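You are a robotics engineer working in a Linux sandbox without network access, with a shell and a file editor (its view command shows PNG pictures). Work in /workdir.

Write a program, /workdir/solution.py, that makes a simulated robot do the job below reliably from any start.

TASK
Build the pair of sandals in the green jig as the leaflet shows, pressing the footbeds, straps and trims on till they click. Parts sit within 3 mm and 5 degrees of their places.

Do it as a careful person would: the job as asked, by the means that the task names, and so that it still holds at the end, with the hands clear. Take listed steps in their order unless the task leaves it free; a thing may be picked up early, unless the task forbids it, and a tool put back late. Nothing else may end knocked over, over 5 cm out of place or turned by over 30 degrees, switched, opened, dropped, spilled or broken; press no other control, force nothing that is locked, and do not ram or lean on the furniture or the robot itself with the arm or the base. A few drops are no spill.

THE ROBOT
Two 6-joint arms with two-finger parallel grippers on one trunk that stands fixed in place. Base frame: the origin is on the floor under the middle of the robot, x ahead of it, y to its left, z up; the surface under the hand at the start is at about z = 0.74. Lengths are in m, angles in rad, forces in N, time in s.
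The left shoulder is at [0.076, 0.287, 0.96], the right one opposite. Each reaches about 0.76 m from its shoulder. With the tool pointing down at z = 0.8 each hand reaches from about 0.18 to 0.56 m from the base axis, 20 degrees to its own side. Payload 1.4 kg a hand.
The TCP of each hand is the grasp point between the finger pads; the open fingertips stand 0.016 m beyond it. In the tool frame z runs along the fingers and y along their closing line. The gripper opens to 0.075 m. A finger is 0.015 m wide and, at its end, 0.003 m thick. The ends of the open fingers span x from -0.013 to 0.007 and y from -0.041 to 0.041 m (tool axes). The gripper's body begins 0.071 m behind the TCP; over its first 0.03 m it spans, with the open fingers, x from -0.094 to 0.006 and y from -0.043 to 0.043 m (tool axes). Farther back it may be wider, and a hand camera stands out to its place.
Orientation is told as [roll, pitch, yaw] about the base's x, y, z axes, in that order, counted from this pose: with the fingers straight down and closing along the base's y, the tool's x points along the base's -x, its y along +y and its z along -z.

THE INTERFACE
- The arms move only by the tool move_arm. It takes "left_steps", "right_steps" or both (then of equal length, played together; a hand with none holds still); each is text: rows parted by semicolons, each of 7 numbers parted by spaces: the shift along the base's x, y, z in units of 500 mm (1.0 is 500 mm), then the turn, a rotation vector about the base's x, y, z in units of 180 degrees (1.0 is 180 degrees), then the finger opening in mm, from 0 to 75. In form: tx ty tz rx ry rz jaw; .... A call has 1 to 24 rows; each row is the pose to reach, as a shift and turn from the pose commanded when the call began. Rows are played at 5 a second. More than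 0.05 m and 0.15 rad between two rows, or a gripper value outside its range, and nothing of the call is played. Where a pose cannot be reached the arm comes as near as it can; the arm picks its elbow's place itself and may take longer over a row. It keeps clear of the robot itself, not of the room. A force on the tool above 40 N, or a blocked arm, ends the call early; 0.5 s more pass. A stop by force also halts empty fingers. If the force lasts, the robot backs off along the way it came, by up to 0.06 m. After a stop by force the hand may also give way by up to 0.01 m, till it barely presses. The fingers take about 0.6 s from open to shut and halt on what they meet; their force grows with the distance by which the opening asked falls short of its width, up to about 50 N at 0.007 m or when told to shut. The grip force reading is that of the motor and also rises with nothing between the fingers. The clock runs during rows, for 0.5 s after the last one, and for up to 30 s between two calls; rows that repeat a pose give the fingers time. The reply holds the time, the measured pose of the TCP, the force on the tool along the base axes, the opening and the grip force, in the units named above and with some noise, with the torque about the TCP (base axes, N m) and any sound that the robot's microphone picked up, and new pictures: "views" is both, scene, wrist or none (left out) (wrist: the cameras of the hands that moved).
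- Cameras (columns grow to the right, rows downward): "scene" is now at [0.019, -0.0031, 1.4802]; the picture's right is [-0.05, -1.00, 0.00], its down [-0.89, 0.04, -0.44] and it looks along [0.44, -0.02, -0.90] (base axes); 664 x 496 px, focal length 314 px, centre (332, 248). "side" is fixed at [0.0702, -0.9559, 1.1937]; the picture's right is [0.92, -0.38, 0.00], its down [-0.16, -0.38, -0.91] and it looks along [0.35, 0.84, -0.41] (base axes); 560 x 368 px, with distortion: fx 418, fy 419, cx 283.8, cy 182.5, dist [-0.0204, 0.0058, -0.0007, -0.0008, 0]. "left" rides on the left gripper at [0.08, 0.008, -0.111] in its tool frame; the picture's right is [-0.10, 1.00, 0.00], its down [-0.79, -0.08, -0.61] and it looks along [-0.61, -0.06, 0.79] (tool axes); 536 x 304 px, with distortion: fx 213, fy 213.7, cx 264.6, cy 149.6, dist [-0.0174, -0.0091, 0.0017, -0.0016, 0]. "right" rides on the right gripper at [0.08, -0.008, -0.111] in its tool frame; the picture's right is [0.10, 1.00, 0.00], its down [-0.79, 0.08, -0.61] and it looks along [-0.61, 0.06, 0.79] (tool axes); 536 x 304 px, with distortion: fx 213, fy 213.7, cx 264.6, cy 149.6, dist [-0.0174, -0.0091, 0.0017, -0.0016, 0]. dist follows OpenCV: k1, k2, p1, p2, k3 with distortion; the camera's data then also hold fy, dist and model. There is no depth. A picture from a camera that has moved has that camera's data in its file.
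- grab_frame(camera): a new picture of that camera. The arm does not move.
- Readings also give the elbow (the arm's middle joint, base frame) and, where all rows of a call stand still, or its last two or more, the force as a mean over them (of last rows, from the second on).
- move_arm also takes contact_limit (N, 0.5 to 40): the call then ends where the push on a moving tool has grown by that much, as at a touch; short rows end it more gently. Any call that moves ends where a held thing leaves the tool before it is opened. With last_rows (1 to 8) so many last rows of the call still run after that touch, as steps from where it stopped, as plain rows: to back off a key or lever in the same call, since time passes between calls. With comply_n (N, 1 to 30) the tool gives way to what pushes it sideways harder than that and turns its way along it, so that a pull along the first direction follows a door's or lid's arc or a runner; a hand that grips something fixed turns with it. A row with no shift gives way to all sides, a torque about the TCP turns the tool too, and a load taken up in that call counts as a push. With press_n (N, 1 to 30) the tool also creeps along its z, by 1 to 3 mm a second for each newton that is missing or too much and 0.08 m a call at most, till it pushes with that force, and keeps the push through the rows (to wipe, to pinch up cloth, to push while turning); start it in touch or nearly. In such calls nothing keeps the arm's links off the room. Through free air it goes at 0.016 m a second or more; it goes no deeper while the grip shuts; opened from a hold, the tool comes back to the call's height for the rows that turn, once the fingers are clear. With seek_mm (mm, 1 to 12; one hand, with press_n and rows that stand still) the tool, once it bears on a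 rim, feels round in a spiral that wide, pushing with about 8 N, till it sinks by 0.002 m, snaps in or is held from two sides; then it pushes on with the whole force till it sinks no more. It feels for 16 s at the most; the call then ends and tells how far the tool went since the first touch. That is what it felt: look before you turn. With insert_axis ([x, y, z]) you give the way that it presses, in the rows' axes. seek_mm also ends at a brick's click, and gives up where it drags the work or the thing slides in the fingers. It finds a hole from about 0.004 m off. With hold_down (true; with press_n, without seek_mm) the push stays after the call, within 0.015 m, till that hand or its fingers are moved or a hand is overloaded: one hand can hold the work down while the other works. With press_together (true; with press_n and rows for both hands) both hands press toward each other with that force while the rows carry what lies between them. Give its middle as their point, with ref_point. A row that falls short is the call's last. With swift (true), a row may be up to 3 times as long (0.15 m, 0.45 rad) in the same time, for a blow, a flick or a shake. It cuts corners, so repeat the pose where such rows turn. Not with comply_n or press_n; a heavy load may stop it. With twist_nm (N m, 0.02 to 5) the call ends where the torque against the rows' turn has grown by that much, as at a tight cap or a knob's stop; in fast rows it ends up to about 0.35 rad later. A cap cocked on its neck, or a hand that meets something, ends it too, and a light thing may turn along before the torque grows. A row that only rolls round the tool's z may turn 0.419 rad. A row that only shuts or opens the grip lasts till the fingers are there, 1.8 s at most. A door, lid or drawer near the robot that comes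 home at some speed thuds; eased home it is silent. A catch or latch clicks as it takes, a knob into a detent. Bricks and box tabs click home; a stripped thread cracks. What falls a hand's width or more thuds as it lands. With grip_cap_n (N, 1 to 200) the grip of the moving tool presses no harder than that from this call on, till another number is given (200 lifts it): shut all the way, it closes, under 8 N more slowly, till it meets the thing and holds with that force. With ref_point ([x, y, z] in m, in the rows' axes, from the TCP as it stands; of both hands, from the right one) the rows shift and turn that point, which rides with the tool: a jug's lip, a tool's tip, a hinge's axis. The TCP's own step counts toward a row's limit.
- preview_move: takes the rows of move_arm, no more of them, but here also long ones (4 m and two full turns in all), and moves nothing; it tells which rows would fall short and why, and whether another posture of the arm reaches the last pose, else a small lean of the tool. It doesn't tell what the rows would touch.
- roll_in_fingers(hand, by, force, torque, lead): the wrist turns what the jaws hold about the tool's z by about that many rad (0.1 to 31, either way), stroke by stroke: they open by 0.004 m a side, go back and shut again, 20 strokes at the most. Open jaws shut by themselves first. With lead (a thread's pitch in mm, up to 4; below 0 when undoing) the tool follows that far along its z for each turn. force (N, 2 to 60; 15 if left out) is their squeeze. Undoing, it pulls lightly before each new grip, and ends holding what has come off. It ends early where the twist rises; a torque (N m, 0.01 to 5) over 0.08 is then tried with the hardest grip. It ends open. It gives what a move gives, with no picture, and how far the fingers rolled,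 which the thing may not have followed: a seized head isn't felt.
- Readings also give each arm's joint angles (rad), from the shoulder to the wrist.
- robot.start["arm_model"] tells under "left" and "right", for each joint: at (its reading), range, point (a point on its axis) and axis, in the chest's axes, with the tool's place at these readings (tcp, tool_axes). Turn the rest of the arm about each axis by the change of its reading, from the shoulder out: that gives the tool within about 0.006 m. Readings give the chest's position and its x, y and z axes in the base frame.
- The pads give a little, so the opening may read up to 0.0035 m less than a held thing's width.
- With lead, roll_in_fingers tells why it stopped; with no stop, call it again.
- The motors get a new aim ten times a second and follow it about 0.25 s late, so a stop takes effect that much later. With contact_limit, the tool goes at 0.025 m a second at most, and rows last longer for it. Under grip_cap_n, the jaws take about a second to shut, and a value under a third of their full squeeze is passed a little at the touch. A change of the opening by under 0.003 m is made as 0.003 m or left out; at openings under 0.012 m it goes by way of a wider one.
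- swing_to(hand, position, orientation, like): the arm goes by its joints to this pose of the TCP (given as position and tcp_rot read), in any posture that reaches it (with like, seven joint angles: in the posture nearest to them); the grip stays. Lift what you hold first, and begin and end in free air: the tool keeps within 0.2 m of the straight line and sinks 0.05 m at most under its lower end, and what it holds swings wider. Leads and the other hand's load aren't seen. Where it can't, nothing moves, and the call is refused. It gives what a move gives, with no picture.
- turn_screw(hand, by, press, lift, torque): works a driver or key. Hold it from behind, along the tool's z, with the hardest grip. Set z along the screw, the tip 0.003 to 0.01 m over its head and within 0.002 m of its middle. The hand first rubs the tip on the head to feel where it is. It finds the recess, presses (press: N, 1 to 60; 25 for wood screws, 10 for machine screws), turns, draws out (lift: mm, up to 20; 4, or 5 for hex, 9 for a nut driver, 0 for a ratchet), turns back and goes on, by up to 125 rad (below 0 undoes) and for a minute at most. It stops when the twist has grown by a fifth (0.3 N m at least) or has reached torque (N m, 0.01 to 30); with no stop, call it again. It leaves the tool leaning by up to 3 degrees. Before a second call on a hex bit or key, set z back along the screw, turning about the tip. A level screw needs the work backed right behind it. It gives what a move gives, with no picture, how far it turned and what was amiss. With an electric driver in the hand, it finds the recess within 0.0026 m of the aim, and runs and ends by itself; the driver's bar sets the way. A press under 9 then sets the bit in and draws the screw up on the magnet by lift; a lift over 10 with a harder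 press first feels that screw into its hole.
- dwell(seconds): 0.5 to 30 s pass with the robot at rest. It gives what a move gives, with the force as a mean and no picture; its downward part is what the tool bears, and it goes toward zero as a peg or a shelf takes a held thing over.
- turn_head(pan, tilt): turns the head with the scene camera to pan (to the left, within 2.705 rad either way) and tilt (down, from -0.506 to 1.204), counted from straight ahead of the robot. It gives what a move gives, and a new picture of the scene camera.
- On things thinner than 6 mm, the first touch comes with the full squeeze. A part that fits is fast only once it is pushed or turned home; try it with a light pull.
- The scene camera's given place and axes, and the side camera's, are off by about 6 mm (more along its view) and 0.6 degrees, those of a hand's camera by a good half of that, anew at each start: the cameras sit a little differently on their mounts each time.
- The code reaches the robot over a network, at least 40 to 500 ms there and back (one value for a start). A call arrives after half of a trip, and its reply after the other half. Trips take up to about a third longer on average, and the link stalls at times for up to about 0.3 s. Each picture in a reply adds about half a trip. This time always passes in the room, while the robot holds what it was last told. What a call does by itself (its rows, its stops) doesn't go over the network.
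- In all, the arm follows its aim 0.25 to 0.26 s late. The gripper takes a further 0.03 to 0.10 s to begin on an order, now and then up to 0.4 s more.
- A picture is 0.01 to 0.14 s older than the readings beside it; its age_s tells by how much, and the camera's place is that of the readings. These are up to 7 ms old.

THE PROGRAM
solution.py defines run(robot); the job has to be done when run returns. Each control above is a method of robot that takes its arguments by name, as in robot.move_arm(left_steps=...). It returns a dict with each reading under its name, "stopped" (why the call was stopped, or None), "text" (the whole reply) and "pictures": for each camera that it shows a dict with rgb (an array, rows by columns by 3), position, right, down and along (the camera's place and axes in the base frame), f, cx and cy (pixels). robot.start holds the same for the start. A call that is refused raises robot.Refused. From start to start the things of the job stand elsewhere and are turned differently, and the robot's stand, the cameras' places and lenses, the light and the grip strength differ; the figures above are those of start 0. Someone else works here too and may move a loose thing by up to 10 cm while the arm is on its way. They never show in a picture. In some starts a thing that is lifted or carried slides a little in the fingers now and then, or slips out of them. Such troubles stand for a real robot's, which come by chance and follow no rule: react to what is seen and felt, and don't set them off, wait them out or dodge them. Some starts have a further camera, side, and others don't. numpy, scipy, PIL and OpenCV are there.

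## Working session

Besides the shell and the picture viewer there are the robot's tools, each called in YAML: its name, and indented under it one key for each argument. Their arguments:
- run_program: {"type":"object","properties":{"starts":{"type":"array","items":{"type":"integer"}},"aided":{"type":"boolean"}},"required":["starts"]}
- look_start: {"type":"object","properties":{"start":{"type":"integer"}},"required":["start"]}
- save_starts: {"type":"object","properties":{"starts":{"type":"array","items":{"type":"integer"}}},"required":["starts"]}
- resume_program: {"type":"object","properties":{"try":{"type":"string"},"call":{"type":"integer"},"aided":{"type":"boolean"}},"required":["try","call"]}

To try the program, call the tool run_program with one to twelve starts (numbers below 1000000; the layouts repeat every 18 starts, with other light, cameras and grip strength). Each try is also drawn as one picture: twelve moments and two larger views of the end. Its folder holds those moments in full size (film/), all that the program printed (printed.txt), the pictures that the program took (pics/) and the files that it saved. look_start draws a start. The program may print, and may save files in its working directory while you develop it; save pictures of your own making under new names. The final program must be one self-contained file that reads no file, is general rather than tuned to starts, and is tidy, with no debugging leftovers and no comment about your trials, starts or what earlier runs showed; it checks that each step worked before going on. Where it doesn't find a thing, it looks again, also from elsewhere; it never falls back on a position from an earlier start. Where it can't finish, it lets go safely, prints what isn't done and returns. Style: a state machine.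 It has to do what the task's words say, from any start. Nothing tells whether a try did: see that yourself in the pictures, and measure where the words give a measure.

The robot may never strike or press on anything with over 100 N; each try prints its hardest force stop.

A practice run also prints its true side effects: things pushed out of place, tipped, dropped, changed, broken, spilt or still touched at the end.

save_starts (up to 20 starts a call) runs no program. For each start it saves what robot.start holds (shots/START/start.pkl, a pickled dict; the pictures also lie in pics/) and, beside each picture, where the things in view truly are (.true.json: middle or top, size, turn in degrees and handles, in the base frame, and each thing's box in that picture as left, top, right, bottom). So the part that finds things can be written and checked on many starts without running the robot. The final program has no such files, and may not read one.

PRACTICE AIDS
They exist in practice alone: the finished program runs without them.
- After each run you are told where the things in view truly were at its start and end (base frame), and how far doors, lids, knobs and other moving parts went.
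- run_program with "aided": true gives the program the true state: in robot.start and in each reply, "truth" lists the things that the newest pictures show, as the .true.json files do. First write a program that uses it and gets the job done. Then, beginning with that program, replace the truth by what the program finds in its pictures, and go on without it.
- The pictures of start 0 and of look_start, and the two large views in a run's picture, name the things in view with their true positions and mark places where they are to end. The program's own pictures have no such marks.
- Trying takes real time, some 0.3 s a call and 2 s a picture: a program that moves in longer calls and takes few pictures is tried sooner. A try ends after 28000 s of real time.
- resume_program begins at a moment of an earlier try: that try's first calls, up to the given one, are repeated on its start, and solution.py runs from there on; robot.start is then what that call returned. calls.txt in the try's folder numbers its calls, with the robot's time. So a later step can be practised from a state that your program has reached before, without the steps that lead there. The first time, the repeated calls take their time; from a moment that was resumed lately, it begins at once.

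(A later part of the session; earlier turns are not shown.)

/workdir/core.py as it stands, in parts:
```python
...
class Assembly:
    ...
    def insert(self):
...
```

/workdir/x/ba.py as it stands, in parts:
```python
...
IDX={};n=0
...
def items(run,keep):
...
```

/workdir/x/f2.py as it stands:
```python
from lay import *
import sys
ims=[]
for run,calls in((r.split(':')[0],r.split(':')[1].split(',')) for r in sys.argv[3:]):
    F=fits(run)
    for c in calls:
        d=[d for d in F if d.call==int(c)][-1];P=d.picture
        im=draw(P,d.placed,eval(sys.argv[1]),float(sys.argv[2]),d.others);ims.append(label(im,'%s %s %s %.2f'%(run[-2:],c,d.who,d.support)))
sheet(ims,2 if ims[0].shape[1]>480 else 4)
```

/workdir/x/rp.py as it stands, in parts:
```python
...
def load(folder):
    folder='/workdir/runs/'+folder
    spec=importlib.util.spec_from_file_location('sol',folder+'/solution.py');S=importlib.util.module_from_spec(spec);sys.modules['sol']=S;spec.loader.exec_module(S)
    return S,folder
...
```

```bash
cd /workdir && cat x/rp.py x/dev.py; cat /tmp/d11.txt; ps aux | grep dump | head; python3 - <<'E'
import pickle,numpy as np,sys
sys.path.insert(0,'/workdir/x')
np.set_printoptions(precision=2,suppress=True,linewidth=170)
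p,I=pickle.load(open('/tmp/ba.pkl','rb'))
import ba
for k,sl in ba.IDX.items(): print(k,p[sl].round(2).tolist())
E
```

```text
# replay(folder,upto) -> (module, job, tap): replays a log with the run's own solution.py; hook(job,tap,S) may patch things
import sys,os,pickle,importlib.util,hashlib
def load(folder):
    folder='/workdir/runs/'+folder
    spec=importlib.util.spec_from_file_location('sol',folder+'/solution.py');S=importlib.util.module_from_spec(spec);sys.modules['sol']=S;spec.loader.exec_module(S)
    return S,folder
def replay(folder,upto=None,hook=None):
    S,folder=load(folder);tap=S.Tap(None,folder,upto);job=S.Assembly(tap)
    if hook: hook(job,tap,S)
    try: job.run()
    except SystemExit as e: print(e)
    return S,job,tap

# ---- dev helpers
import pickle,time,os
np.set_printoptions(precision=1,suppress=True,linewidth=200)
KIND={'toe strap':'toe','instep strap':'instep','ankle strap':'ankle','leather flower':'flower','dress buckle':'buckle','dome stud':'dome'}
def true_part(t):
    n=t['name'];k=KIND.get(n) or n.split()[1];side=-1 if n.startswith('right') else 1
    T=shift(*t['centre'])@turn(z=(t['yaw']+90)*DEG)
    if k in STRAPS and t['tilt']>45: T=T@turn(z=np.pi)@turn(y=np.pi/2)
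    return k,side,T@shift(z=-t['size'][2]/2)
class Tap:
    def __init__(s,robot,replay=None):
        s.r=robot;s.Refused=robot.Refused;s.old=pickle.load(open('/workdir/runs/%s/log.pkl'%replay[0],'rb'))[:replay[1]+1] if replay else []
        s.start=s.old[0]['o'] if replay else robot.start;s.log=[dict(n='start',a={},o=dict(s.start))];s.last=s.start
    def __getattr__(s,n):
        def f(**a):
            k=len(s.log)
            if k<len(s.old):
                assert s.old[k]['n']==n,(k,n,s.old[k]['n'])
                if s.old[k]['a']!=a: print('replay differs',k)
                o=s.old[k]['o']
            else: o=getattr(s.r,n)(**a)
            s.last=o;s.log.append(dict(n=n,a=a,o=dict(o)));return o
        return f
    def save(s): pickle.dump(s.log,open('log.pkl','wb'))
def draw(P,bodies,r=75,z=3,others=(),centre=None,count=900):
    c=Contour(P,bodies,others,count)
    u=centre if centre is not None else (c.pixels.min(0)+c.pixels.max(0))/2 if len(c.pixels) else P.centre
    rx,ry=(r,r) if np.isscalar(r) else r
    M=np.array([[-z,0,rx*z+u[0]*z],[0,-z,ry*z+u[1]*z]],float)
    im=cv2.warpAffine(np.clip(P.rgb,0,255).astype(np.uint8),M,(int(2*rx*z),int(2*ry*z)),flags=cv2.INTER_CUBIC)
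    if len(c.pixels):
      for p in c.pixels@M[:,:2].T+M[:,2]:
        x,y=np.rint(p).astype(int)
        if 0<=x<im.shape[1] and 0<=y<im.shape[0]: im[y,x]=(0,255,255)
    return im
I4=np.eye(4)
agent     5711  0.0  0.0   4320  2652 ?        S    17:52   0:00 grep dump
sole [118.68, -0.56, 113.09, 13.79, 101.23, 26.56, 80.21, 37.4, 51.92, 42.9, 23.48, 40.09, -11.64, 32.79, -47.04, 30.01, -79.63, 29.08, -100.94, 23.46, -112.35, 14.59, -117.69, -0.27, -112.53, -14.85, -100.71, -24.16, -79.74, -28.68, -47.15, -24.97, -11.44, -24.03, 23.38, -35.82, 51.91, -42.41, 80.65, -41.38, 101.3, -34.09, 113.2, -20.13]
cork_grow [-0.29, 0.15, -0.06]
bed_grow [0.05, 0.07, -0.29]
heights [8.85, 19.74, 10.81]
pegs [49.81, -0.27, -84.44, -0.28]
peg [3.96, 33.82, 2.84, 34.93, 4.77]
plate [134.31, 124.22, 6.67]
line [0.52, -0.38, 1.0, 58.08, -0.18, 0.72]
pins [122.8, -0.21, 84.89, 40.29, 84.84, -45.18, -79.78, 34.51, -79.81, -34.01, -122.41, -0.28]
pin [3.69, 5.55, 2.65, 6.96]
screw [2.78, 122.58, 112.29, 0.99]
slots [71.99, 25.83, -51.6, 30.17, 26.95, 19.64, 0.64, 2.12]
toe [24.16, 30.2, 31.04, 17.1, 36.29, 2.42, 7.43, 7.97, 2.36, 4.45]
instep [26.23, 26.7, 30.46, 25.37, 52.5, 2.91, 7.18, 7.68, 2.34, 4.17]
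ankle [22.2, 19.72, 30.06, 34.27, 70.13, 2.52, 7.66, 7.49, 2.36, 5.22]
```

```bash
cd /workdir/x && python3 - <<'E'
import pickle
log=pickle.load(open('/workdir/runs/027_start11/log.pkl','rb'))
print(len(log))
seen={}
for i,l in enumerate(log):
    for t in l['o'].get('truth') or []:
        if abs(t['centre'][0]-.55)<.13 and abs(t['centre'][1]+.03)<.12 and t['centre'][2]<.87 and i>900:
            key=(t['name'],t['centre'][1]>-.03)
            seen[key]=(i,t)
for k,(i,t) in seen.items(): print(i,{a:b for a,b in t.items() if a!='box'})
E
grep -v "    fit" /workdir/runs/027_start11/trace.txt | awk '$1>880' | cut -c1-170 | head -230
```

```text
1597
1596 {'name': 'left outsole', 'centre': [0.549, 0.029, 0.765], 'size': [0.086, 0.235, 0.035], 'yaw': -90.0, 'tilt': 0, 'foot_top_z': [0.748, 0.783]}
1596 {'name': 'left cork platform', 'centre': [0.548, 0.029, 0.767], 'size': [0.086, 0.235, 0.02], 'yaw': -90.0, 'tilt': 0, 'foot_top_z': [0.757, 0.777]}
1596 {'name': 'right outsole', 'centre': [0.549, -0.087, 0.765], 'size': [0.086, 0.235, 0.035], 'yaw': -90.0, 'tilt': 0, 'foot_top_z': [0.748, 0.783]}
1596 {'name': 'right cork platform', 'centre': [0.55, -0.087, 0.767], 'size': [0.086, 0.235, 0.02], 'yaw': -90.0, 'tilt': 0, 'foot_top_z': [0.757, 0.777]}
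1596 {'name': 'left footbed', 'centre': [0.549, 0.029, 0.783], 'size': [0.086, 0.235, 0.011], 'yaw': -89.0, 'tilt': 0, 'foot_top_z': [0.777, 0.788]}
1596 {'name': 'toe strap', 'centre': [0.62, 0.029, 0.801], 'size': [0.065, 0.024, 0.042], 'yaw': 91.0, 'tilt': 0, 'foot_top_z': [0.78, 0.822]}
1596 {'name': 'leather flower', 'centre': [0.62, 0.029, 0.824], 'size': [0.027, 0.027, 0.01], 'yaw': -86.0, 'tilt': 0, 'foot_top_z': [0.819, 0.829]}
1596 {'name': 'instep strap', 'centre': [0.575, 0.028, 0.809], 'size': [0.063, 0.026, 0.058], 'yaw': -89.0, 'tilt': 0, 'foot_top_z': [0.78, 0.838]}
1596 {'name': 'dress buckle', 'centre': [0.575, 0.029, 0.838], 'size': [0.034, 0.029, 0.009], 'yaw': -87.0, 'tilt': 0, 'foot_top_z': [0.834, 0.843]}
1596 {'name': 'ankle strap', 'centre': [0.497, 0.028, 0.818], 'size': [0.062, 0.022, 0.076], 'yaw': 90.0, 'tilt': 0, 'foot_top_z': [0.78, 0.856]}
1596 {'name': 'right footbed', 'centre': [0.549, -0.087, 0.783], 'size': [0.086, 0.235, 0.011], 'yaw': -90.0, 'tilt': 0, 'foot_top_z': [0.777, 0.788]}
1596 {'name': 'toe strap', 'centre': [0.621, -0.087, 0.801], 'size': [0.065, 0.024, 0.042], 'yaw': -91.0, 'tilt': 0, 'foot_top_z': [0.78, 0.822]}
1596 {'name': 'leather flower', 'centre': [0.621, -0.087, 0.823], 'size': [0.027, 0.027, 0.01], 'yaw': 32.0, 'tilt': 0, 'foot_top_z': [0.818, 0.827]}
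1596 {'name': 'instep strap', 'centre': [0.575, -0.086, 0.809], 'size': [0.063, 0.026, 0.058], 'yaw': 90.0, 'tilt': 0, 'foot_top_z': [0.78, 0.838]}
1596 {'name': 'dress buckle', 'centre': [0.537, -0.081, 0.793], 'size': [0.034, 0.029, 0.009], 'yaw': -93.0, 'tilt': 180, 'foot_top_z': [0.788, 0.797]}
1596 {'name': 'dome stud', 'centre': [0.498, -0.087, 0.858], 'size': [0.016, 0.016, 0.012], 'yaw': 57.0, 'tilt': 0, 'foot_top_z': [0.852, 0.864]}
 881 1767s     measure [-2.2 -0.1  3.4  4.  15.7  0. ]
 882 1770s insert snaps 0 cpu 0
 884 1771s     measure [-0.9  0.2 15.7  3.6  4.2  0.6]
 886 1773s     measure [ 0.5 -0.7 11.7 -0.7 -0.4  0.8]
 887 1775s align  cpu 1
 889 1781s     measure [-2.1  0.8  3.3  3.   2.4 -0.7]
 890 1784s insert snaps 0 cpu 0
 892 1785s     measure [-0.2 -0.4 16.4 -3.3 -6.1 -1.8]
 894 1787s     measure [-0.3 -0.1  7.6  1.9 -0.3 -0.4]
 895 1789s align  cpu 1
 897 1794s     measure [-1.   0.1  3.3 -0.9  2.3  2.9]
 898 1798s insert snaps 0 cpu 0
 900 1799s     measure [ 0.2 -0.3 16.2 -0.7 -5.3 -1. ]
 902 1800s     measure [-0.3 -0.3 10.8 -1.  -0.6 -2.5]
 903 1802s align  cpu 1
 905 1808s     measure [-1.6  0.8  3.3  6.9  3.6  4.3]
 905 1808s !! insert the buckle does not go into its place
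 905 1808s insert snaps 0 cpu 0
 905 1808s recover  cpu 0
 906 1808s inspect fit w=32.7 cpu 1
 909 1813s     measure [-1.6 -1.4 13.6  8.8  8.7 -0.6]
 912 1816s     measure [-0.5 -1.8  9.6  1.2 -6.8 -0.1]
 913 1818s align  cpu 1
 915 1824s     measure [-0.5  1.1  2.9 -7.6 -5.   8. ]
 916 1826s insert snaps 0 cpu 0
 918 1828s     measure [-0.2  1.3 13.8 -0.8 13.4  2.4]
 921 1830s     measure [ 0.9  1.1 11.2  1.6 -5.5  2.9]
 922 1832s align  cpu 1
 924 1838s     measure [-2.2 -0.5  2.9 -3.8 -6.5  0.4]
 925 1841s insert snaps 0 cpu 0
 927 1842s     measure [-0.7 -1.3 17.1  0.6  2.5 -3. ]
 930 1845s     measure [ 0.  -0.9  9.9 -2.4 -3.7 -0.8]
 932 1848s align  cpu 1
 934 1854s     measure [-0.9  1.2  3.   3.9 -0.9  2.4]
 935 1856s insert snaps 0 cpu 0
 937 1857s     measure [ 0.6  1.  18.4 -1.8 -1.7  3.6]
 939 1859s     measure [ 0.3  1.2 10.1 -1.9  0.4  5.4]
 942 1863s align  cpu 1
 944 1869s     measure [-0.9  2.1  2.9  4.4 -3.2  5.9]
 944 1869s !! insert the buckle does not go into its place
 944 1869s insert snaps 0 cpu 0
 944 1869s recover  cpu 0
 945 1869s inspect fit w=32.7 cpu 1
 948 1874s     measure [  1.4   0.3  18.5  -7.6 -10.5   5.1]
 950 1876s     measure [-0.5  1.7  8.  -0.   0.9  4.2]
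 953 1880s align  cpu 1
 955 1885s     measure [-2.3 -0.6  5.7  4.8  2.5  5.9]
 956 1888s insert snaps 0 cpu 0
 958 1890s     measure [-1.4 -1.7 18.3  3.6  0.1  0.1]
 962 1894s     measure [-1.7 -1.   7.8 -1.1  2.3  0.1]
 965 1898s align  cpu 1
 967 1904s     measure [-0.7  1.   5.6  1.8  1.6  0.4]
 968 1906s insert snaps 0 cpu 0
 970 1908s     measure [ 0.   1.2 14.7  0.4  5.9  0.9]
 974 1912s     measure [-1.   2.1  6.5  4.3  1.7 -1. ]
 975 1914s align  cpu 1
 977 1919s     measure [-0.7  0.9  5.5  5.7 -1.8  6. ]
 978 1922s insert snaps 0 cpu 0
 980 1923s     measure [-0.7 -0.7 17.1  7.   3.3  2.9]
 982 1925s     measure [ 0.2 -1.7 12.  -4.1  1.3  1.8]
 983 1927s align  cpu 1
 985 1933s     measure [-1.5  0.7  5.4 -2.2 -2.7 -3.6]
 985 1933s !! insert the buckle does not go into its place
 985 1933s insert snaps 0 cpu 0
 985 1933s recover  cpu 0
 990 1946s !! inspect there is no way to go on with the buckle
 990 1946s inspect  cpu 1
 990 1946s recover  cpu 0
 992 1950s search missing flower buckle cpu 2
 994 1956s search missing flower cpu 2
 997 1968s search missing flower cpu 1
 999 1972s search missing flower cpu 1
1003 1985s search missing flower cpu 1
1005 1992s search missing flower cpu 1
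1007 1997s search missing flower cpu 1
1009 2001s search missing flower cpu 1
1012 2012s search missing flower cpu 1
1014 2016s search missing flower cpu 1
1016 2021s search missing flower cpu 1
1020 2034s search missing flower cpu 1
1020 2034s search missing flower cpu 0
1020 2034s choose buckle side 1 arm 1 at [522.8 103.8 744.4] tilt 37 cpu 0
1022 2040s !! approach the buckle is not where it was seen
1022 2040s approach  cpu 1
1022 2040s recover  cpu 0
1024 2045s search missing flower cpu 2
1026 2052s search missing flower cpu 1
1028 2057s search missing flower cpu 1
1030 2062s search missing flower cpu 1
1034 2075s search missing flower cpu 1
1037 2084s search missing flower cpu 1
1039 2090s search missing flower cpu 1
1041 2095s search missing flower cpu 1
1044 2105s search missing flower cpu 1
1046 2109s search missing flower cpu 1
1048 2114s search missing flower cpu 1
1052 2126s search missing flower cpu 1
1052 2126s search missing flower cpu 0
1052 2126s choose buckle side 1 arm 1 at [524.3 103.4 744.4] tilt 44 cpu 0
1055 2133s approach  cpu 0
1059 2139s     lower [-0.2  0.1 -0.2 -0.1 -1.1 -3. ]
1062 2145s take  cpu 0
1063 2145s inspect fit w=32.5 cpu 1
1066 2152s     measure [ 0.6  2.3 16.  -1.1 -9.1 -2. ]
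1069 2155s     measure [-0.7  0.8  6.9 11.3 -8.2  6. ]
1072 2159s align  cpu 1
1074 2165s     measure [-1.3  0.6  0.9  3.6 10.2 -1.4]
1074 2165s insert snaps 0 cpu 0
1075 2167s     bear_down 6 snaps 0 [ 0.4 -0.7  1.  -2.3 -2.3 -1.1] f [ 1.1 -1.6  7. ]
1076 2169s     bear_down 11 snaps 0 [ 0.4 -1.2  1.7 -3.5 -1.8 -2.4] f [ 3.1 -2.2  4.2]
1077 2173s     bear_down 16 snaps 0 [ 1.6  0.5  1.5 -7.3 -4.7  0.6] f [ 3.  -2.1  5.7]
1078 2177s     bear_down 22 snaps 0 [ 1.7 -0.4  1.3 -4.9 -4.6  0.8] f [-2.   1.   4.1]
1079 2183s     bear_down 28 snaps 1 [ 0.9 -0.6  0.4 -3.6  0.8  1.8] f [-0.7  0.7  3.9]
1080 2184s     bear_down 0.5 snaps 1 [ 0.6 -0.7 -0.3 -5.7 -0.1  2.7] f [-0.1  0.7 -2.3]
1080 2184s press snaps 1 cpu 0
1082 2188s release  cpu 0
1083 2188s verify [-1.6  0.2 -0.6  0.7 -6.8 25.7] cpu 1
1083 2188s search missing flower cpu 0
1083 2188s choose buckle side -1 arm -1 at [339.4   2.2 744.4] tilt 29 cpu 0
1088 2204s approach  cpu 0
1091 2208s     lower [-0.5 -0.7 -0.2  2.9  6.8  1.7]
1094 2215s take  cpu 0
1095 2215s inspect fit w=32.5 cpu 1
1098 2222s     measure [ -1.1  -1.   14.8   6.2  -0.4 -12.3]
1100 2223s     measure [-0.5 -1.  12.2  9.8  2.5 -6.7]
1101 2225s align  cpu 1
1103 2231s     measure [ -4.9  -1.   -0.5 -13.6  18.1  -1.3]
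1103 2231s insert snaps 0 cpu 0
1104 2233s     bear_down 6 snaps 0 [ 1.7  0.7  1.1  3.6 -9.   0.6] f [2.5 1.1 7.9]
1105 2235s     bear_down 11 snaps 0 [ 1.4  0.4  0.7  3.1 -9.  -0.9] f [-1.1 -0.7  5. ]
1106 2237s     bear_down 16 snaps 0 [ 1.  -0.1  1.3 -0.5 -4.5 -2. ] f [4.8 1.9 6.2]
1107 2241s     bear_down 22 snaps 0 [ 0.9 -0.8 -0.4 -5.  -3.7 -2.9] f [1.7 0.5 6.1]
1108 2245s     bear_down 28 snaps 0 [ 0.2 -1.2 -1.7 -8.5 -5.9 -2.4] f [-1.5  0.3  5.1]
1110 2249s press snaps 0 cpu 0
1112 2253s release  cpu 0
1113 2253s !! verify the buckle does not sit in its place
1113 2253s verify [ -4.7  -3.7   1.1 -13.1  -9.8   6.7] cpu 1
1113 2253s recover  cpu 0
1115 2258s search missing flower buckle cpu 2
1117 2263s search missing flower buckle cpu 2
1119 2269s search missing flower buckle cpu 2
1122 2278s search missing flower buckle cpu 1
1125 2289s search missing flower buckle cpu 1
1127 2295s search missing flower buckle cpu 1
1129 2301s search missing flower buckle cpu 2
1132 2311s search missing flower buckle cpu 1
1134 2318s search missing flower buckle cpu 2
1137 2327s search missing flower buckle cpu 1
1140 2339s search missing flower buckle cpu 1
1142 2344s search missing flower buckle cpu 1
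1142 2344s search missing flower buckle cpu 0
1142 2344s choose dome side -1 arm -1 at [ 393.  -164.4  746. ] tilt 20 cpu 0
1144 2350s approach  cpu 0
1148 2356s     lower [-1.2  0.   0.1 -2.6  2.3  2.9]
1151 2362s take  cpu 0
1152 2362s inspect fit w=14.7 cpu 0
1155 2368s     measure [ 0.4 -1.5 17.3 -5.1  6.5 -4.4]
1157 2370s     measure [-1.1 -1.1  8.7 -3.3  2.5 -1.5]
1158 2372s align  cpu 1
1160 2377s     measure [-1.1 -0.5  8.1  8.9 -7.5 -5.2]
1161 2380s insert snaps 0 cpu 0
1163 2381s     measure [-2.1 -0.1 15.1 -5.9  5.2  3.3]
1165 2383s     measure [-2.6  0.4  8.5  0.8  4.3 -2.6]
1167 2386s align  cpu 1
1169 2392s     measure [-0.9 -0.9  8.2 -1.  -7.1  2.6]
1170 2395s insert snaps 0 cpu 0
1172 2396s     measure [-1.6 -1.3 13.6 -6.5  3.3  1.1]
1174 2398s     measure [-0.8 -0.4  8.4 -2.7 -2.  -1.3]
1177 2402s align  cpu 1
1179 2407s     measure [-1.2  0.3  8.  12.1 -4.3 -4.3]
1180 2410s insert snaps 0 cpu 0
1182 2411s     measure [-3.4  0.6 14.5 -1.4  8.8  4.8]
1185 2414s     measure [-2.4 -0.5  8.4 -0.7  5.2 -4.3]
1186 2416s align  cpu 1
1188 2422s     measure [-1.6 -0.3  7.8  7.6 -2.9 -0.5]
1188 2422s !! insert the dome does not go into its place
1188 2422s insert snaps 0 cpu 0
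1188 2422s recover  cpu 0
1189 2422s inspect fit w=14.7 cpu 0
1192 2427s     measure [-0.9 -1.9 19.7  5.3 -0.1  1.9]
1194 2429s     measure [-1.2 -1.8  8.6 -0.5  3.  -1.8]
1196 2432s align  cpu 1
1198 2438s     measure [-1.3 -0.7  6.2  2.4 -8.4 -3.3]
1199 2441s insert snaps 0 cpu 0
1201 2442s     measure [-2.4  0.7 16.7 -2.2 -1.9  6.1]
1203 2444s     measure [-1.8  0.3 10.8  1.5 -1.3 -1.6]
1206 2448s align  cpu 1
1208 2453s     measure [-2.5 -2.3  5.6 -1.9  3.1 -2.3]
1209 2456s insert snaps 0 cpu 0
1211 2457s     measure [-1.4 -0.2 16.4 -1.  -6.8 -1.6]
1213 2459s     measure [-1.6 -0.  12.  -3.5 -3.2 -2. ]
1214 2461s align  cpu 1
1216 2467s     measure [-1.7 -1.6  5.9  3.   1.7  0.5]
1217 2470s insert snaps 0 cpu 0
1219 2471s     measure [-2.5  0.3 14.4 -7.4  0.7  1.7]
1222 2474s     measure [-2.7  0.5  9.6  0.1  5.7  2.9]
1225 2478s align  cpu 1
1227 2484s     measure [-1.3 -2.3  5.6 -9.4 -8.7 -6.8]
1227 2484s !! insert the dome does not go into its place
1227 2484s insert snaps 0 cpu 0
1227 2484s recover  cpu 0
1228 2484s inspect fit w=14.7 cpu 0
1231 2489s     measure [-2.8 -1.1 17.  -6.7  5.4 -2.7]
1233 2491s     measure [-1.5 -0.8  9.3 -8.7  2.6 -5.8]
1234 2493s align  cpu 1
1236 2499s     measure [-3.7 -2.   2.7 -5.8  4.5 -1.8]
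1237 2502s insert snaps 0 cpu 0
1239 2503s     measure [-3.4 -2.1 16.1 -1.3  3.1  0.4]
1242 2506s     measure [-1.6  1.   9.5 -0.7  2.5  0.4]
1244 2509s align  cpu 1
1246 2515s     measure [-3.8 -1.5  3.   1.9  9.6 -5.6]
1247 2518s insert snaps 0 cpu 0
1249 2519s     measure [-3.5 -0.6 14.5 -5.5  2.8  1.3]
1251 2521s     measure [-1.2  0.6 11.8 -2.5 -4.9  1.2]
1254 2525s align  cpu 1
1256 2530s     measure [-5.  -3.   2.8 -6.1 13.8 -9.4]
1257 2534s insert snaps 0 cpu 0
1259 2535s     measure [-2.6 -1.6 16.4  0.4  5.2  4.4]
1262 2538s     measure [-3.4  0.4  9.1 -5.4  4.6 -0.7]
1265 2542s align  cpu 1
1267 2548s     measure [-4.4 -1.7  2.9 -5.6 12.4 -7. ]
1267 2548s !! insert the dome does not go into its place
1267 2548s insert snaps 0 cpu 0
1267 2548s recover  cpu 0
1268 2548s inspect fit w=14.7 cpu 0
1271 2553s     measure [-0.7 -0.1 17.2 -1.5  0.7 -2.6]
1273 2555s     measure [-2.3 -0.6  9.5 -4.   1.6 -0.5]
1274 2557s align  cpu 1
1276 2563s     measure [-4.1 -4.9 -0.5 -7.7 14.2 -8.3]
1276 2563s insert snaps 0 cpu 0
```

```bash
cd /workdir && grep -v "    fit" runs/027_start11/trace.txt | awk '$1>560 && $1<=880' | grep -v "cpu 0$" | cut -c1-130 | head -150; grep -v "    fit" runs/027_start11/trace.txt | awk '$1>1275 && $1<1420' | cut -c1-130 | grep -v search; cat /tmp/d11.txt
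```

```text
 561 1133s hand_over  cpu 1
 565 1138s     measure [-0.1 -0.4 20.3 -0.  -1.6  6.7]
 567 1140s     measure [-1.9 -0.9 11.1 -3.4  1.5  7.3]
 570 1144s align  cpu 1
 572 1150s     measure [ 0.7 -0.5  1.8  2.9  5.5 -1.3]
 573 1152s     bear_down 6 snaps 0 [ 2.6  0.9  1.4  2.7 -9.1 -1.8] f [2.1 0.5 5.7]
 574 1154s     bear_down 11 snaps 0 [ 2.7  0.6  1.7  0.5 -8.7 -1.7] f [ 0.7 -1.2  3.4]
 575 1157s     bear_down 16 snaps 0 [ 2.7  0.3  1.1 -2.3 -5.3 -3.2] f [-0.7 -0.7  4.7]
 576 1162s     bear_down 22 snaps 0 [  2.8  -0.4   0.5  -4.  -10.3  -5.8] f [-2.4 -1.2  4.4]
 577 1168s     bear_down 28 snaps 1 [  3.1   0.2  -0.   -0.  -12.7  -4.8] f [5.  1.1 3.3]
 578 1169s     bear_down 0.5 snaps 1 [ 1.9 -0.  -0.9 -1.4 -6.3 -3.6] f [-0.5 -0.8  0. ]
 581 1173s choose instep side -1 arm -1 at [ 356.1 -371.3  753. ] tilt 0 cpu 1
 583 1179s approach  cpu 1
 586 1184s     lower [-0.  -0.4 -0.2 -2.1  4.6  1.2]
 590 1190s inspect pass w=2.5 cpu 2
 604 1226s hand_over  cpu 1
 605 1226s inspect rest w=61.6 cpu 2
 615 1252s approach  cpu 1
 618 1257s     lower [ 0.4  0.5  0.6  2.4 -2.7 -4. ]
 625 1268s     measure [ -2.7  -0.1  21.1  -0.7   2.8 -10.3]
 628 1271s     measure [-2.3 -0.3 11.5 -1.4  3.2 -8.1]
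 631 1275s align  cpu 1
 633 1281s     measure [-1.7 -0.6  2.9 -4.6  5.3  4.1]
 634 1283s     bear_down 6 snaps 0 [  1.1   0.6   0.1   5.1 -10.1   0.2] f [-4.4 -1.5  3.9]
 635 1285s     bear_down 11 snaps 0 [  2.    0.8   1.2   3.9 -10.9   1.2] f [4.1 1.4 6.5]
 636 1288s     bear_down 16 snaps 0 [ 1.9  0.7  0.9  2.3 -6.4  1.1] f [-3.4 -1.5  4.4]
 637 1292s     bear_down 22 snaps 1 [ 2.1  0.8  0.1  3.3 -8.5  1.7] f [1.  0.8 5.5]
 638 1293s     bear_down 0.5 snaps 1 [ 0.7  0.3 -1.2  2.1 -4.1  1.5] f [-3.5 -1.4  0.7]
 641 1297s choose instep side 1 arm -1 at [348.2 213.  753.1] tilt 30 cpu 1
 643 1304s approach  cpu 1
 646 1308s     lower [-0.4 -0.5  0.4 -1.4 -3.  -2.4]
 650 1314s inspect pass w=2.4 cpu 2
 662 1344s hand_over  cpu 1
 666 1350s     measure [ 0.1  0.7 19.3  1.4 -6.8 -8. ]
 668 1352s     measure [  0.5   0.2  15.5  -1.2 -10.7  -0.6]
 669 1354s align  cpu 1
 671 1359s     measure [-1.5  0.1  2.8 13.  13.3 10.8]
 672 1362s     bear_down 6 snaps 0 [-0.5 -0.4  0.2  2.2  1.2  0.6] f [-0.3 -0.3  5.3]
 673 1364s     bear_down 11 snaps 0 [ 0.  -0.3 -0.3 -0.4 -3.2  2.1] f [-2.7  2.6  6.1]
 674 1366s     bear_down 16 snaps 1 [-0.  -0.2 -1.2 -0.2 -1.   4.1] f [-3.9  2.4  4.5]
 675 1368s     bear_down 0.5 snaps 1 [ 0.  -0.9 -1.9 -1.9 -1.6  4.3] f [-5.2  3.8  0.4]
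 678 1372s choose ankle side 1 arm 1 at [468.1 410.5 751. ] tilt 45 cpu 1
 680 1378s approach  cpu 1
 683 1383s     lower [-1.1 -0.3 -0.3 -4.7  5.2  3. ]
 687 1389s inspect rest w=61.3 cpu 2
 696 1410s approach  cpu 1
 700 1416s     lower [-0.4  0.5 -2.8  1.5  2.9  1.5]
 707 1428s     measure [ 0.2  0.3 21.1  2.1 -2.   3.8]
 709 1430s     measure [-0.6  0.2 12.3 -0.3 -3.3  6. ]
 710 1432s align  cpu 1
 712 1437s     measure [-0.9  0.1  2.2 12.3 -6.8  0.9]
 713 1439s     bear_down 6 snaps 0 [-0.3 -0.9  0.2  0.2  1.2 -0.3] f [-0.5  1.1  5.8]
 714 1441s     bear_down 11 snaps 0 [-0.3 -0.9 -0.1 -2.8 -1.  -1.1] f [-1.9  0.6  6.4]
 715 1443s     bear_down 16 snaps 1 [-0.  -1.  -0.7 -3.6  7.5 -1.9] f [0.4 0.4 4.2]
 716 1445s     bear_down 0.5 snaps 1 [ 0.3 -1.2 -1.7 -3.7  3.  -2. ] f [-1.3  1.  -0.6]
 719 1449s choose ankle side -1 arm -1 at [ 388.2 -479.8  751. ] tilt 45 cpu 1
 723 1463s approach  cpu 1
 726 1467s     lower [-0.9  0.7 -0.1  4.   3.2  1.1]
 730 1473s inspect rest w=61.3 cpu 2
 742 1497s     lower [ 0.6  0.3  0.8 -5.7  2.8 -1.3]
 749 1509s     measure [-0.7  1.7 21.8 -3.2 -5.6 -5.7]
 751 1511s     measure [  0.5   1.1  15.   -1.8 -15.7  -0.8]
 752 1513s align  cpu 1
 754 1519s     measure [-0.4 -0.4  1.6  4.6  4.3  3.2]
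 755 1521s     bear_down 6 snaps 0 [ 1.3  0.4  0.3  3.  -4.1  1.8] f [1.  1.1 6.3]
 756 1522s     bear_down 11 snaps 0 [ 0.7  0.  -0.3  1.8 -3.2  1.2] f [-4.  -0.9  5.3]
 757 1524s     bear_down 16 snaps 0 [ 1.4  0.2  0.3  1.8 -3.9  1.5] f [-3.7 -1.3  4.1]
 758 1527s     bear_down 22 snaps 1 [ 1.3  0.2 -1.1  1.7 -4.2  1.1] f [-4.6 -1.   5.3]
 759 1528s     bear_down 0.5 snaps 1 [ 0.6 -0.3 -1.2 -0.3 -2.4  0.1] f [-0.8  0.2  0.9]
 768 1544s     lower [ 0.  -0.5  0.2  4.8  3.5  1.9]
 772 1550s inspect fit w=25.8 cpu 1
 775 1556s     measure [  0.2  -1.1  18.3  -5.2  -3.6 -10.7]
 777 1558s     measure [-0.3  0.8 11.3  1.1  1.8 -2.7]
 779 1561s align  cpu 1
 781 1568s     bear_down 6 snaps 1 [ 2.   0.4  1.7 -0.2 -7.8  3.8] f [1.4 0.5 3.9]
 782 1570s     bear_down 0.5 snaps 1 [ 0.8 -0.6  1.3 -3.8 -6.2  1.3] f [ 5.  2. -1.]
 785 1574s verify [ -0.5  -0.1   0.6  22.5 -12.4  -9.4] cpu 1
 789 1587s approach  cpu 1
 792 1592s     lower [-1.1  0.4 -1.5  7.4  5.1 -1. ]
 796 1598s inspect fit w=25.5 cpu 1
 799 1604s     measure [-1.7 -2.3 15.8  2.9  0.2 -3.3]
 802 1606s     measure [-0.4 -1.1 11.3 -6.9 -3.2 -6.2]
 805 1610s align  cpu 1
 807 1616s     measure [ 0.2 -0.1  3.2 -3.7  9.2  0.4]
 810 1620s     measure [ 0.3  0.9 16.5 -2.1 -3.2  0.5]
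 812 1622s     measure [ 0.4  0.8 12.2 -1.8 -0.6  0.8]
 813 1624s align  cpu 1
 815 1630s     measure [ 0.1  0.1  3.3 -2.9  0.3  3.8]
 818 1634s     measure [-0.6  0.3 14.1  2.4  1.2 -1.3]
 821 1638s     measure [ 0.4 -0.1 11.6 -3.8 -0.2  4.3]
 822 1639s align  cpu 1
 824 1645s     measure [ 0.4 -0.4  3.1 -1.9 -5.5 13.1]
 827 1649s     measure [-1.8 -0.5 15.9 -2.9 -1.3 -1.9]
 830 1652s     measure [-0.6 -1.3 11.1 -3.4 -1.5 -3.2]
 831 1654s align  cpu 1
 833 1660s     measure [ 0.2 -0.2  3.4 -1.8 -3.7  5. ]
 833 1660s !! insert the flower does not go into its place
 836 1667s !! inspect there is no way to go on with the flower
 836 1667s inspect  cpu 1
 838 1671s search missing flower cpu 1
 840 1678s search missing flower cpu 1
 842 1683s search missing flower cpu 1
 846 1695s search missing flower cpu 1
 848 1699s search missing flower cpu 1
 850 1704s search missing flower cpu 1
 852 1709s search missing flower cpu 1
 854 1714s search missing flower cpu 1
 857 1724s search missing flower cpu 1
 859 1728s search missing flower cpu 1
 861 1732s search missing flower cpu 1
 863 1737s search missing flower cpu 1
 868 1745s     lower [-0.7  0.4 -0.   1.8  1.8  0. ]
 872 1751s inspect fit w=32.7 cpu 1
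 875 1756s     measure [-0.5  1.7 18.8  5.9 -6.9  6.1]
 878 1760s     measure [-0.4  0.1 10.  11.2  1.5  0.7]
 879 1762s align  cpu 1
1276 2563s     measure [-4.1 -4.9 -0.5 -7.7 14.2 -8.3]
1276 2563s insert snaps 0 cpu 0
1277 2565s     bear_down 6 snaps 0 [ 2.2 -0.5  0.2  7.2 -4.5 -2.3] f [-2.4 -1.1  5.5]
1278 2566s     bear_down 11 snaps 0 [ 1.3 -1.4 -1.2  2.1 -9.6 -3. ] f [-1.  -1.1  6.1]
1279 2569s     bear_down 16 snaps 0 [  1.1  -5.3  -4.5 -18.5 -15.1  -1.8] f [ 0.1 -0.7  4.7]
1280 2572s     bear_down 22 snaps 0 [-12.5 -15.8 -39.2 -98.4  66.2  -1.5] f [-1.1 -1.1 -0.5]
1281 2576s     bear_down 28 snaps 0 [ -17.6  -17.9  -75.1 -109.8   77.5    1.4] f [ 1.1 -2.7 -2.6]
1282 2582s     bear_down 34 snaps 0 [ -15.3  -18.8  -94.  -105.1   58.5   -5.2] f [-2.4 -3.2  3.5]
1283 2583s     bear_down 0.5 snaps 0 [-10.8 -16.3 -96.5 -62.5  56.  -20.8] f [ 1.7 -7.4  2.3]
1283 2583s press snaps 0 cpu 0
1285 2587s release  cpu 0
1286 2587s !! verify the dome does not sit in its place
1286 2587s verify [ -0.1  -3.5   1.8   1.5 -42.8 -23.8] cpu 1
1286 2587s recover  cpu 0
1314 2676s choose dome side -1 arm -1 at [ 333.2 -149.1  746. ] tilt 0 cpu 0
1318 2690s approach  cpu 0
1323 2696s     lower [ 2.1  0.6  0.1  1.2 -1.9 -0.8]
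1326 2702s take  cpu 0
1327 2702s inspect fit w=14.9 cpu 0
1330 2708s     measure [-1.5 -3.2 18.3 -4.9  0.7 -7.9]
1332 2710s     measure [-0.  -1.5  9.2 -2.9 -2.4 -4.8]
1333 2712s align  cpu 1
1335 2718s     measure [ 0.  -0.1  1.2  4.1 -2.7 -1.6]
1335 2718s insert snaps 0 cpu 0
1336 2720s     bear_down 6 snaps 0 [ 1.8  1.1  0.7  5.5 -8.7 -1.8] f [1.9 1.8 8.2]
1337 2722s     bear_down 11 snaps 1 [ 1.1  1.  -0.4  3.7 -4.7 -3.4] f [-4.4 -3.1  5.3]
1338 2723s     bear_down 0.5 snaps 1 [ 0.9  0.5 -0.5  0.1 -1.4 -3.7] f [-5.2 -2.1 -1.4]
1338 2723s press snaps 1 cpu 0
1340 2727s release  cpu 0
1341 2727s verify [ -0.2  -1.2  -0.5   2.4   1.4 -17.6] cpu 1
1343 2734s !! choose no flower is found within reach
1343 2734s choose dome side -1 arm -1 at [491.2 -98.5 856.4] tilt 0 cpu 2
1343 2734s recover  cpu 0
1376 2842s !! choose no flower is found within reach
1376 2842s choose dome side -1 arm -1 at [491.2 -98.5 856.4] tilt 0 cpu 2
1376 2842s recover  cpu 0
1408 2950s !! choose no flower is found within reach
1408 2950s choose dome side -1 arm -1 at [491.2 -98.5 856.4] tilt 0 cpu 2
1408 2950s recover  cpu 0
```

```bash
cd /workdir/x && cat /tmp/d11.txt; python3 - <<'E'
import pickle
log=pickle.load(open('/workdir/runs/027_start11/log.pkl','rb'))
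def show(name,calls,near):
    for c in calls:
        ts=[t for t in log[c]['o'].get('truth') or [] if t['name']==name]
        ts.sort(key=lambda t:abs(t['centre'][1]-near))
        st=[t for t in log[c]['o'].get('truth') or [] if t['name']=={'leather flower':'toe strap','dress buckle':'instep strap','dome stud':'ankle strap'}[name]]
        st.sort(key=lambda t:abs(t['centre'][1]-near))
        print(c,name,*( (ts[0]['centre'],ts[0]['tilt'],ts[0]['foot_top_z']) if ts else ()),'|',*((st[0]['centre'],st[0]['tilt'],st[0]['foot_top_z']) if st else ()))
show('leather flower',(775,777,785),-.087)
show('leather flower',(799,802,807,810,812,815,824,833,834,838),.029)
show('dress buckle',(875,878,881,889,897,905,915,924,934,944,955,967,977,985,1069,1074,1083),.029)
show('dress buckle',(1098,1100,1103,1113),-.087)
show('dome stud',(1155,1157,1160,1169,1179,1188,1198,1208,1216,1227,1236,1246,1256,1267,1276,1330,1332,1335,1341),-.087)
E
```

```text
775 leather flower [0.622, -0.09, 0.839] 4 [0.833, 0.845] | [0.62, -0.09, 0.801] 0 [0.78, 0.822]
777 leather flower [0.621, -0.088, 0.833] 4 [0.827, 0.839] | [0.62, -0.09, 0.801] 0 [0.78, 0.822]
785 leather flower [0.62, -0.09, 0.823] 0 [0.818, 0.827] | [0.62, -0.09, 0.801] 0 [0.78, 0.822]
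799 leather flower [0.618, 0.027, 0.837] 8 [0.83, 0.845] | [0.62, 0.029, 0.801] 0 [0.78, 0.822]
802 leather flower [0.62, 0.028, 0.833] 8 [0.825, 0.84] | [0.62, 0.029, 0.801] 0 [0.78, 0.822]
807 leather flower [0.62, 0.03, 0.825] 8 [0.818, 0.832] | [0.62, 0.03, 0.801] 0 [0.78, 0.822]
810 leather flower [0.62, 0.031, 0.838] 8 [0.831, 0.845] | [0.62, 0.03, 0.801] 0 [0.78, 0.822]
812 leather flower [0.62, 0.031, 0.834] 8 [0.826, 0.841] | [0.62, 0.03, 0.801] 0 [0.78, 0.822]
815 leather flower [0.62, 0.03, 0.825] 8 [0.818, 0.832] | [0.62, 0.03, 0.801] 0 [0.78, 0.822]
824 leather flower [0.62, 0.03, 0.825] 9 [0.817, 0.832] | [0.62, 0.03, 0.801] 0 [0.78, 0.822]
833 leather flower [0.62, 0.03, 0.825] 9 [0.818, 0.832] | [0.62, 0.03, 0.801] 0 [0.78, 0.822]
834 leather flower [0.62, 0.03, 0.825] 9 [0.818, 0.832] | [0.62, 0.03, 0.801] 0 [0.78, 0.822]
838 leather flower [0.62, 0.029, 0.824] 0 [0.819, 0.829] | [0.62, 0.029, 0.801] 0 [0.78, 0.822]
875 dress buckle [0.572, 0.03, 0.858] 2 [0.853, 0.863] | [0.575, 0.028, 0.809] 0 [0.78, 0.838]
878 dress buckle [0.572, 0.028, 0.849] 2 [0.844, 0.854] | [0.575, 0.028, 0.809] 0 [0.78, 0.838]
881 dress buckle [0.57, 0.028, 0.843] 2 [0.838, 0.848] | [0.575, 0.028, 0.809] 0 [0.78, 0.838]
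889 dress buckle [0.57, 0.029, 0.843] 2 [0.838, 0.848] | [0.575, 0.028, 0.809] 0 [0.78, 0.838]
897 dress buckle [0.571, 0.028, 0.843] 1 [0.838, 0.848] | [0.575, 0.028, 0.809] 0 [0.78, 0.838]
905 dress buckle [0.57, 0.029, 0.843] 2 [0.838, 0.848] | [0.575, 0.028, 0.809] 0 [0.78, 0.838]
915 dress buckle [0.572, 0.03, 0.843] 3 [0.838, 0.848] | [0.575, 0.028, 0.809] 0 [0.78, 0.838]
924 dress buckle [0.57, 0.028, 0.843] 3 [0.838, 0.849] | [0.575, 0.028, 0.809] 0 [0.78, 0.838]
934 dress buckle [0.572, 0.03, 0.843] 3 [0.838, 0.849] | [0.575, 0.028, 0.809] 0 [0.78, 0.838]
944 dress buckle [0.572, 0.03, 0.843] 3 [0.838, 0.849] | [0.575, 0.028, 0.809] 0 [0.78, 0.838]
955 dress buckle [0.578, 0.027, 0.843] 2 [0.838, 0.848] | [0.575, 0.028, 0.809] 0 [0.78, 0.838]
967 dress buckle [0.579, 0.029, 0.843] 2 [0.838, 0.848] | [0.575, 0.028, 0.809] 0 [0.78, 0.838]
977 dress buckle [0.579, 0.028, 0.843] 2 [0.838, 0.848] | [0.575, 0.028, 0.809] 0 [0.78, 0.838]
985 dress buckle [0.578, 0.028, 0.843] 1 [0.838, 0.848] | [0.575, 0.028, 0.809] 0 [0.78, 0.838]
1069 dress buckle [0.575, 0.029, 0.846] 2 [0.84, 0.851] | [0.575, 0.028, 0.809] 0 [0.78, 0.838]
1074 dress buckle [0.574, 0.029, 0.84] 1 [0.835, 0.844] | [0.575, 0.028, 0.809] 0 [0.78, 0.838]
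1083 dress buckle [0.575, 0.029, 0.838] 0 [0.834, 0.843] | [0.575, 0.028, 0.809] 0 [0.78, 0.838]
1098 dress buckle [0.565, -0.09, 0.86] 5 [0.854, 0.866] | [0.575, -0.088, 0.809] 0 [0.78, 0.838]
1100 dress buckle [0.566, -0.09, 0.857] 5 [0.851, 0.863] | [0.575, -0.088, 0.809] 0 [0.78, 0.838]
1103 dress buckle [0.561, -0.09, 0.844] 6 [0.838, 0.85] | [0.575, -0.088, 0.809] 0 [0.78, 0.838]
1113 dress buckle [0.537, -0.083, 0.793] 180 [0.788, 0.797] | [0.575, -0.088, 0.809] 0 [0.78, 0.838]
1155 dome stud [0.341, -0.144, 0.746] 0 [0.74, 0.752] | [0.497, 0.028, 0.818] 0 [0.78, 0.856]
1157 dome stud [0.341, -0.144, 0.746] 0 [0.74, 0.752] | [0.497, 0.028, 0.818] 0 [0.78, 0.856]
1160 dome stud [0.341, -0.144, 0.746] 0 [0.74, 0.752] | [0.497, 0.028, 0.818] 0 [0.78, 0.856]
1169 dome stud [0.341, -0.144, 0.746] 0 [0.74, 0.752] | [0.497, 0.028, 0.818] 0 [0.78, 0.856]
1179 dome stud [0.341, -0.144, 0.746] 0 [0.74, 0.752] | [0.497, 0.028, 0.818] 0 [0.78, 0.856]
1188 dome stud [0.341, -0.144, 0.746] 0 [0.74, 0.752] | [0.497, 0.028, 0.818] 0 [0.78, 0.856]
1198 dome stud [0.341, -0.144, 0.746] 0 [0.74, 0.752] | [0.497, 0.028, 0.818] 0 [0.78, 0.856]
1208 dome stud [0.341, -0.144, 0.746] 0 [0.74, 0.752] | [0.497, 0.028, 0.818] 0 [0.78, 0.856]
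1216 dome stud [0.341, -0.144, 0.746] 0 [0.74, 0.752] | [0.497, 0.028, 0.818] 0 [0.78, 0.856]
1227 dome stud [0.341, -0.144, 0.746] 0 [0.74, 0.752] | [0.497, 0.028, 0.818] 0 [0.78, 0.856]
1236 dome stud [0.341, -0.144, 0.746] 0 [0.74, 0.752] | [0.497, 0.028, 0.818] 0 [0.78, 0.856]
1246 dome stud [0.341, -0.144, 0.746] 0 [0.74, 0.752] | [0.497, 0.028, 0.818] 0 [0.78, 0.856]
1256 dome stud [0.341, -0.144, 0.746] 0 [0.74, 0.752] | [0.497, 0.028, 0.818] 0 [0.78, 0.856]
1267 dome stud [0.341, -0.144, 0.746] 0 [0.74, 0.752] | [0.497, 0.028, 0.818] 0 [0.78, 0.856]
1276 dome stud [0.341, -0.144, 0.746] 0 [0.74, 0.752] | [0.497, 0.028, 0.818] 0 [0.78, 0.856]
1330 dome stud [0.496, -0.09, 0.876] 1 [0.87, 0.882] | [0.497, 0.028, 0.818] 0 [0.78, 0.856]
1332 dome stud [0.497, -0.088, 0.867] 1 [0.861, 0.873] | [0.497, 0.028, 0.818] 0 [0.78, 0.856]
1335 dome stud [0.498, -0.087, 0.859] 2 [0.853, 0.865] | [0.497, 0.028, 0.818] 0 [0.78, 0.856]
1341 dome stud [0.498, -0.087, 0.858] 0 [0.852, 0.864] | [0.497, 0.028, 0.818] 0 [0.78, 0.856]
```

```bash
cd /workdir/x && for i in $(seq 50); do if ls ../runs/027_start11/fits.pkl >/dev/null 2>&1; then break; fi; sleep 10; done; cat /tmp/d11.txt; grep "    fit" ../runs/027_start11/trace.txt | awk '($1>=789 && $1<=807) || ($1>=866 && $1<=881) || ($1>=1088 && $1<=1103)' | cut -c1-120; python3 f2.py "(60,45)" 4 027_start11:790,796,802,807,866,872,878,881,1089,1095,1100,1103
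```

```text
Setback: the outsole does not go into its place
Setback: the outsole does not sit in its place
Setback: the cork does not sit in its place
Setback: the cork does not sit in its place
Setback: the cork does not sit in its place
Setback: the cork does not sit in its place
Setback: the cork does not sit in its place
Setback: the flower does not go into its place
Setback: there is no way to go on with the flower
Setback: the buckle does not go into its place
Setback: the buckle does not go into its place
Setback: the buckle does not go into its place
Setback: there is no way to go on with the buckle
Setback: the buckle is not where it was seen
Setback: the buckle does not sit in its place
Setback: the dome does not go into its place
Setback: the dome does not go into its place
Setback: the dome does not go into its place
Setback: the dome does not sit in its place
Setback: no flower is found within reach
Setback: no flower is found within reach
Setback: no flower is found within reach
log ends
 791 1590s     fit take 0.38 169 [-1.2  0.3 -0.6 -0.6 -1.3  5.5]
 796 1598s     fit find_in_hand 0.28 155 [-0.4  0.2 -0.3 15.2 25.8  0.1]
 796 1598s     fit find_in_hand 0.40 149 [-0.4  0.3  0.2 11.7 33.4  5.9]
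 799 1604s     fit locate 0.67 378 [ 0.7  1.4  0.5 -0.9 -0.1  1.4]
 799 1604s     fit find_sandal 0.67 376 [ 0. -0.  0.  0. -0.  1.]
 799 1604s     fit find_in_hand 0.28 154 [ 0.   0.   0.1 -1.1  0.4  0.9]
 802 1606s     fit locate 0.64 389 [ 0.8  1.8  0.3  0.4 -0.1  2.6]
 802 1606s     fit find_sandal 0.68 396 [ 0.1 -0.1  0.  -0.   0.   2.4]
 802 1606s     fit find_in_hand 0.33 154 [ 0.  -0.   0.3 -1.7  0.3  0.1]
 807 1616s     fit locate 0.60 402 [ 0.4  1.5  0.2  0.5 -1.8  1. ]
 807 1616s     fit find_sandal 0.59 374 [ 0.   0.2  0.  -0.  -0.   2.8]
 807 1616s     fit find_in_hand 0.40 95 [ 0.   0.  -0.1  0.3  0.6 -0. ]
 867 1743s     fit take 0.50 291 [ 0.6  0.5 -1.  -0.3 -1.6 -8.1]
 872 1751s     fit find_in_hand 0.40 266 [ -0.2  -0.1   0.6   3.5 -27.4   3.6]
 872 1751s     fit find_in_hand 0.45 262 [-0.4  0.4 -0.1 11.3  2.4 -0.3]
 875 1756s     fit locate 0.70 538 [-1.4 -0.3 -0.3  2.9  6.2 -1.4]
 875 1756s     fit find_sandal 0.68 426 [-0.1 -0.3  0.   0.  -0.  -4.1]
 875 1756s     fit find_in_hand 0.35 262 [-0.3 -0.3  1.1 -6.3  3.6 -0.8]
 878 1760s     fit locate 0.73 544 [-0.5 -0.1  0.2  0.8  4.8  0.2]
 878 1760s     fit find_sandal 0.77 441 [-0.  -0.1  0.  -0.  -0.  -1.4]
 878 1760s     fit find_in_hand 0.36 275 [-0.  -0.   0.  -6.3 -3.6 -1.2]
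 881 1767s     fit locate 0.71 559 [0.1 1.1 0.  3.9 3.  3. ]
 881 1767s     fit find_sandal 0.70 445 [ 0.1 -0.2  0.  -0.   0.  -2.7]
 881 1767s     fit find_in_hand 0.34 262 [-0.1 -0.1  0.   0.6 -7.   1.3]
1090 2206s     fit take 0.42 338 [ 1.3  1.1 -0.3 -0.6  3.4 -2.4]
1095 2215s     fit find_in_hand 0.41 327 [  0.1  -0.4  -1.3 -10.7 -26.4  -2. ]
1095 2215s     fit find_in_hand 0.48 327 [  0.2   0.2  -0.4  11.3  10.  -14.5]
1098 2222s     fit locate 0.73 514 [-0.3  0.4  1.   0.5  2.7  3.7]
1098 2222s     fit find_sandal 0.79 343 [ 0.3 -0.2  0.   0.  -0.   1.2]
1098 2222s     fit find_in_hand 0.41 329 [ 0.2  0.3  0.3  8.7 -4.8 -5.8]
1100 2223s     fit locate 0.67 553 [ 0.4  0.9  0.9  1.8 -0.3 -0.4]
1100 2223s     fit find_sandal 0.75 353 [ 0.1 -0.   0.   0.  -0.   1.5]
1100 2223s     fit find_in_hand 0.41 334 [-0.   0.1  0.1  8.6 -1.5 -4.5]
1103 2231s     fit locate 0.67 625 [-0.1  0.3  0.2  2.8  3.6 -0.7]
1103 2231s     fit find_sandal 0.60 459 [ 0.  -0.   0.  -0.  -0.   0.9]
1103 2231s     fit find_in_hand 0.43 322 [-0.   0.2 -0.  -2.3  1.   2.5]Traceback (most recent call last):
  File "/workdir/x/f2.py", line 7, in <module>
    d=[d for d in F if d.call==int(c)][-1];P=d.picture
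      ~~~~~~~~~~~~~~~~~~~~~~~~~~~~~~~~^^^^
IndexError: list index out of range
```

```bash
cd /workdir/x && python3 f2.py "(60,45)" 4 027_start11:791,796,802,807,867,872,878,881,1090,1095,1100,1103
```

```text
(no output)
```

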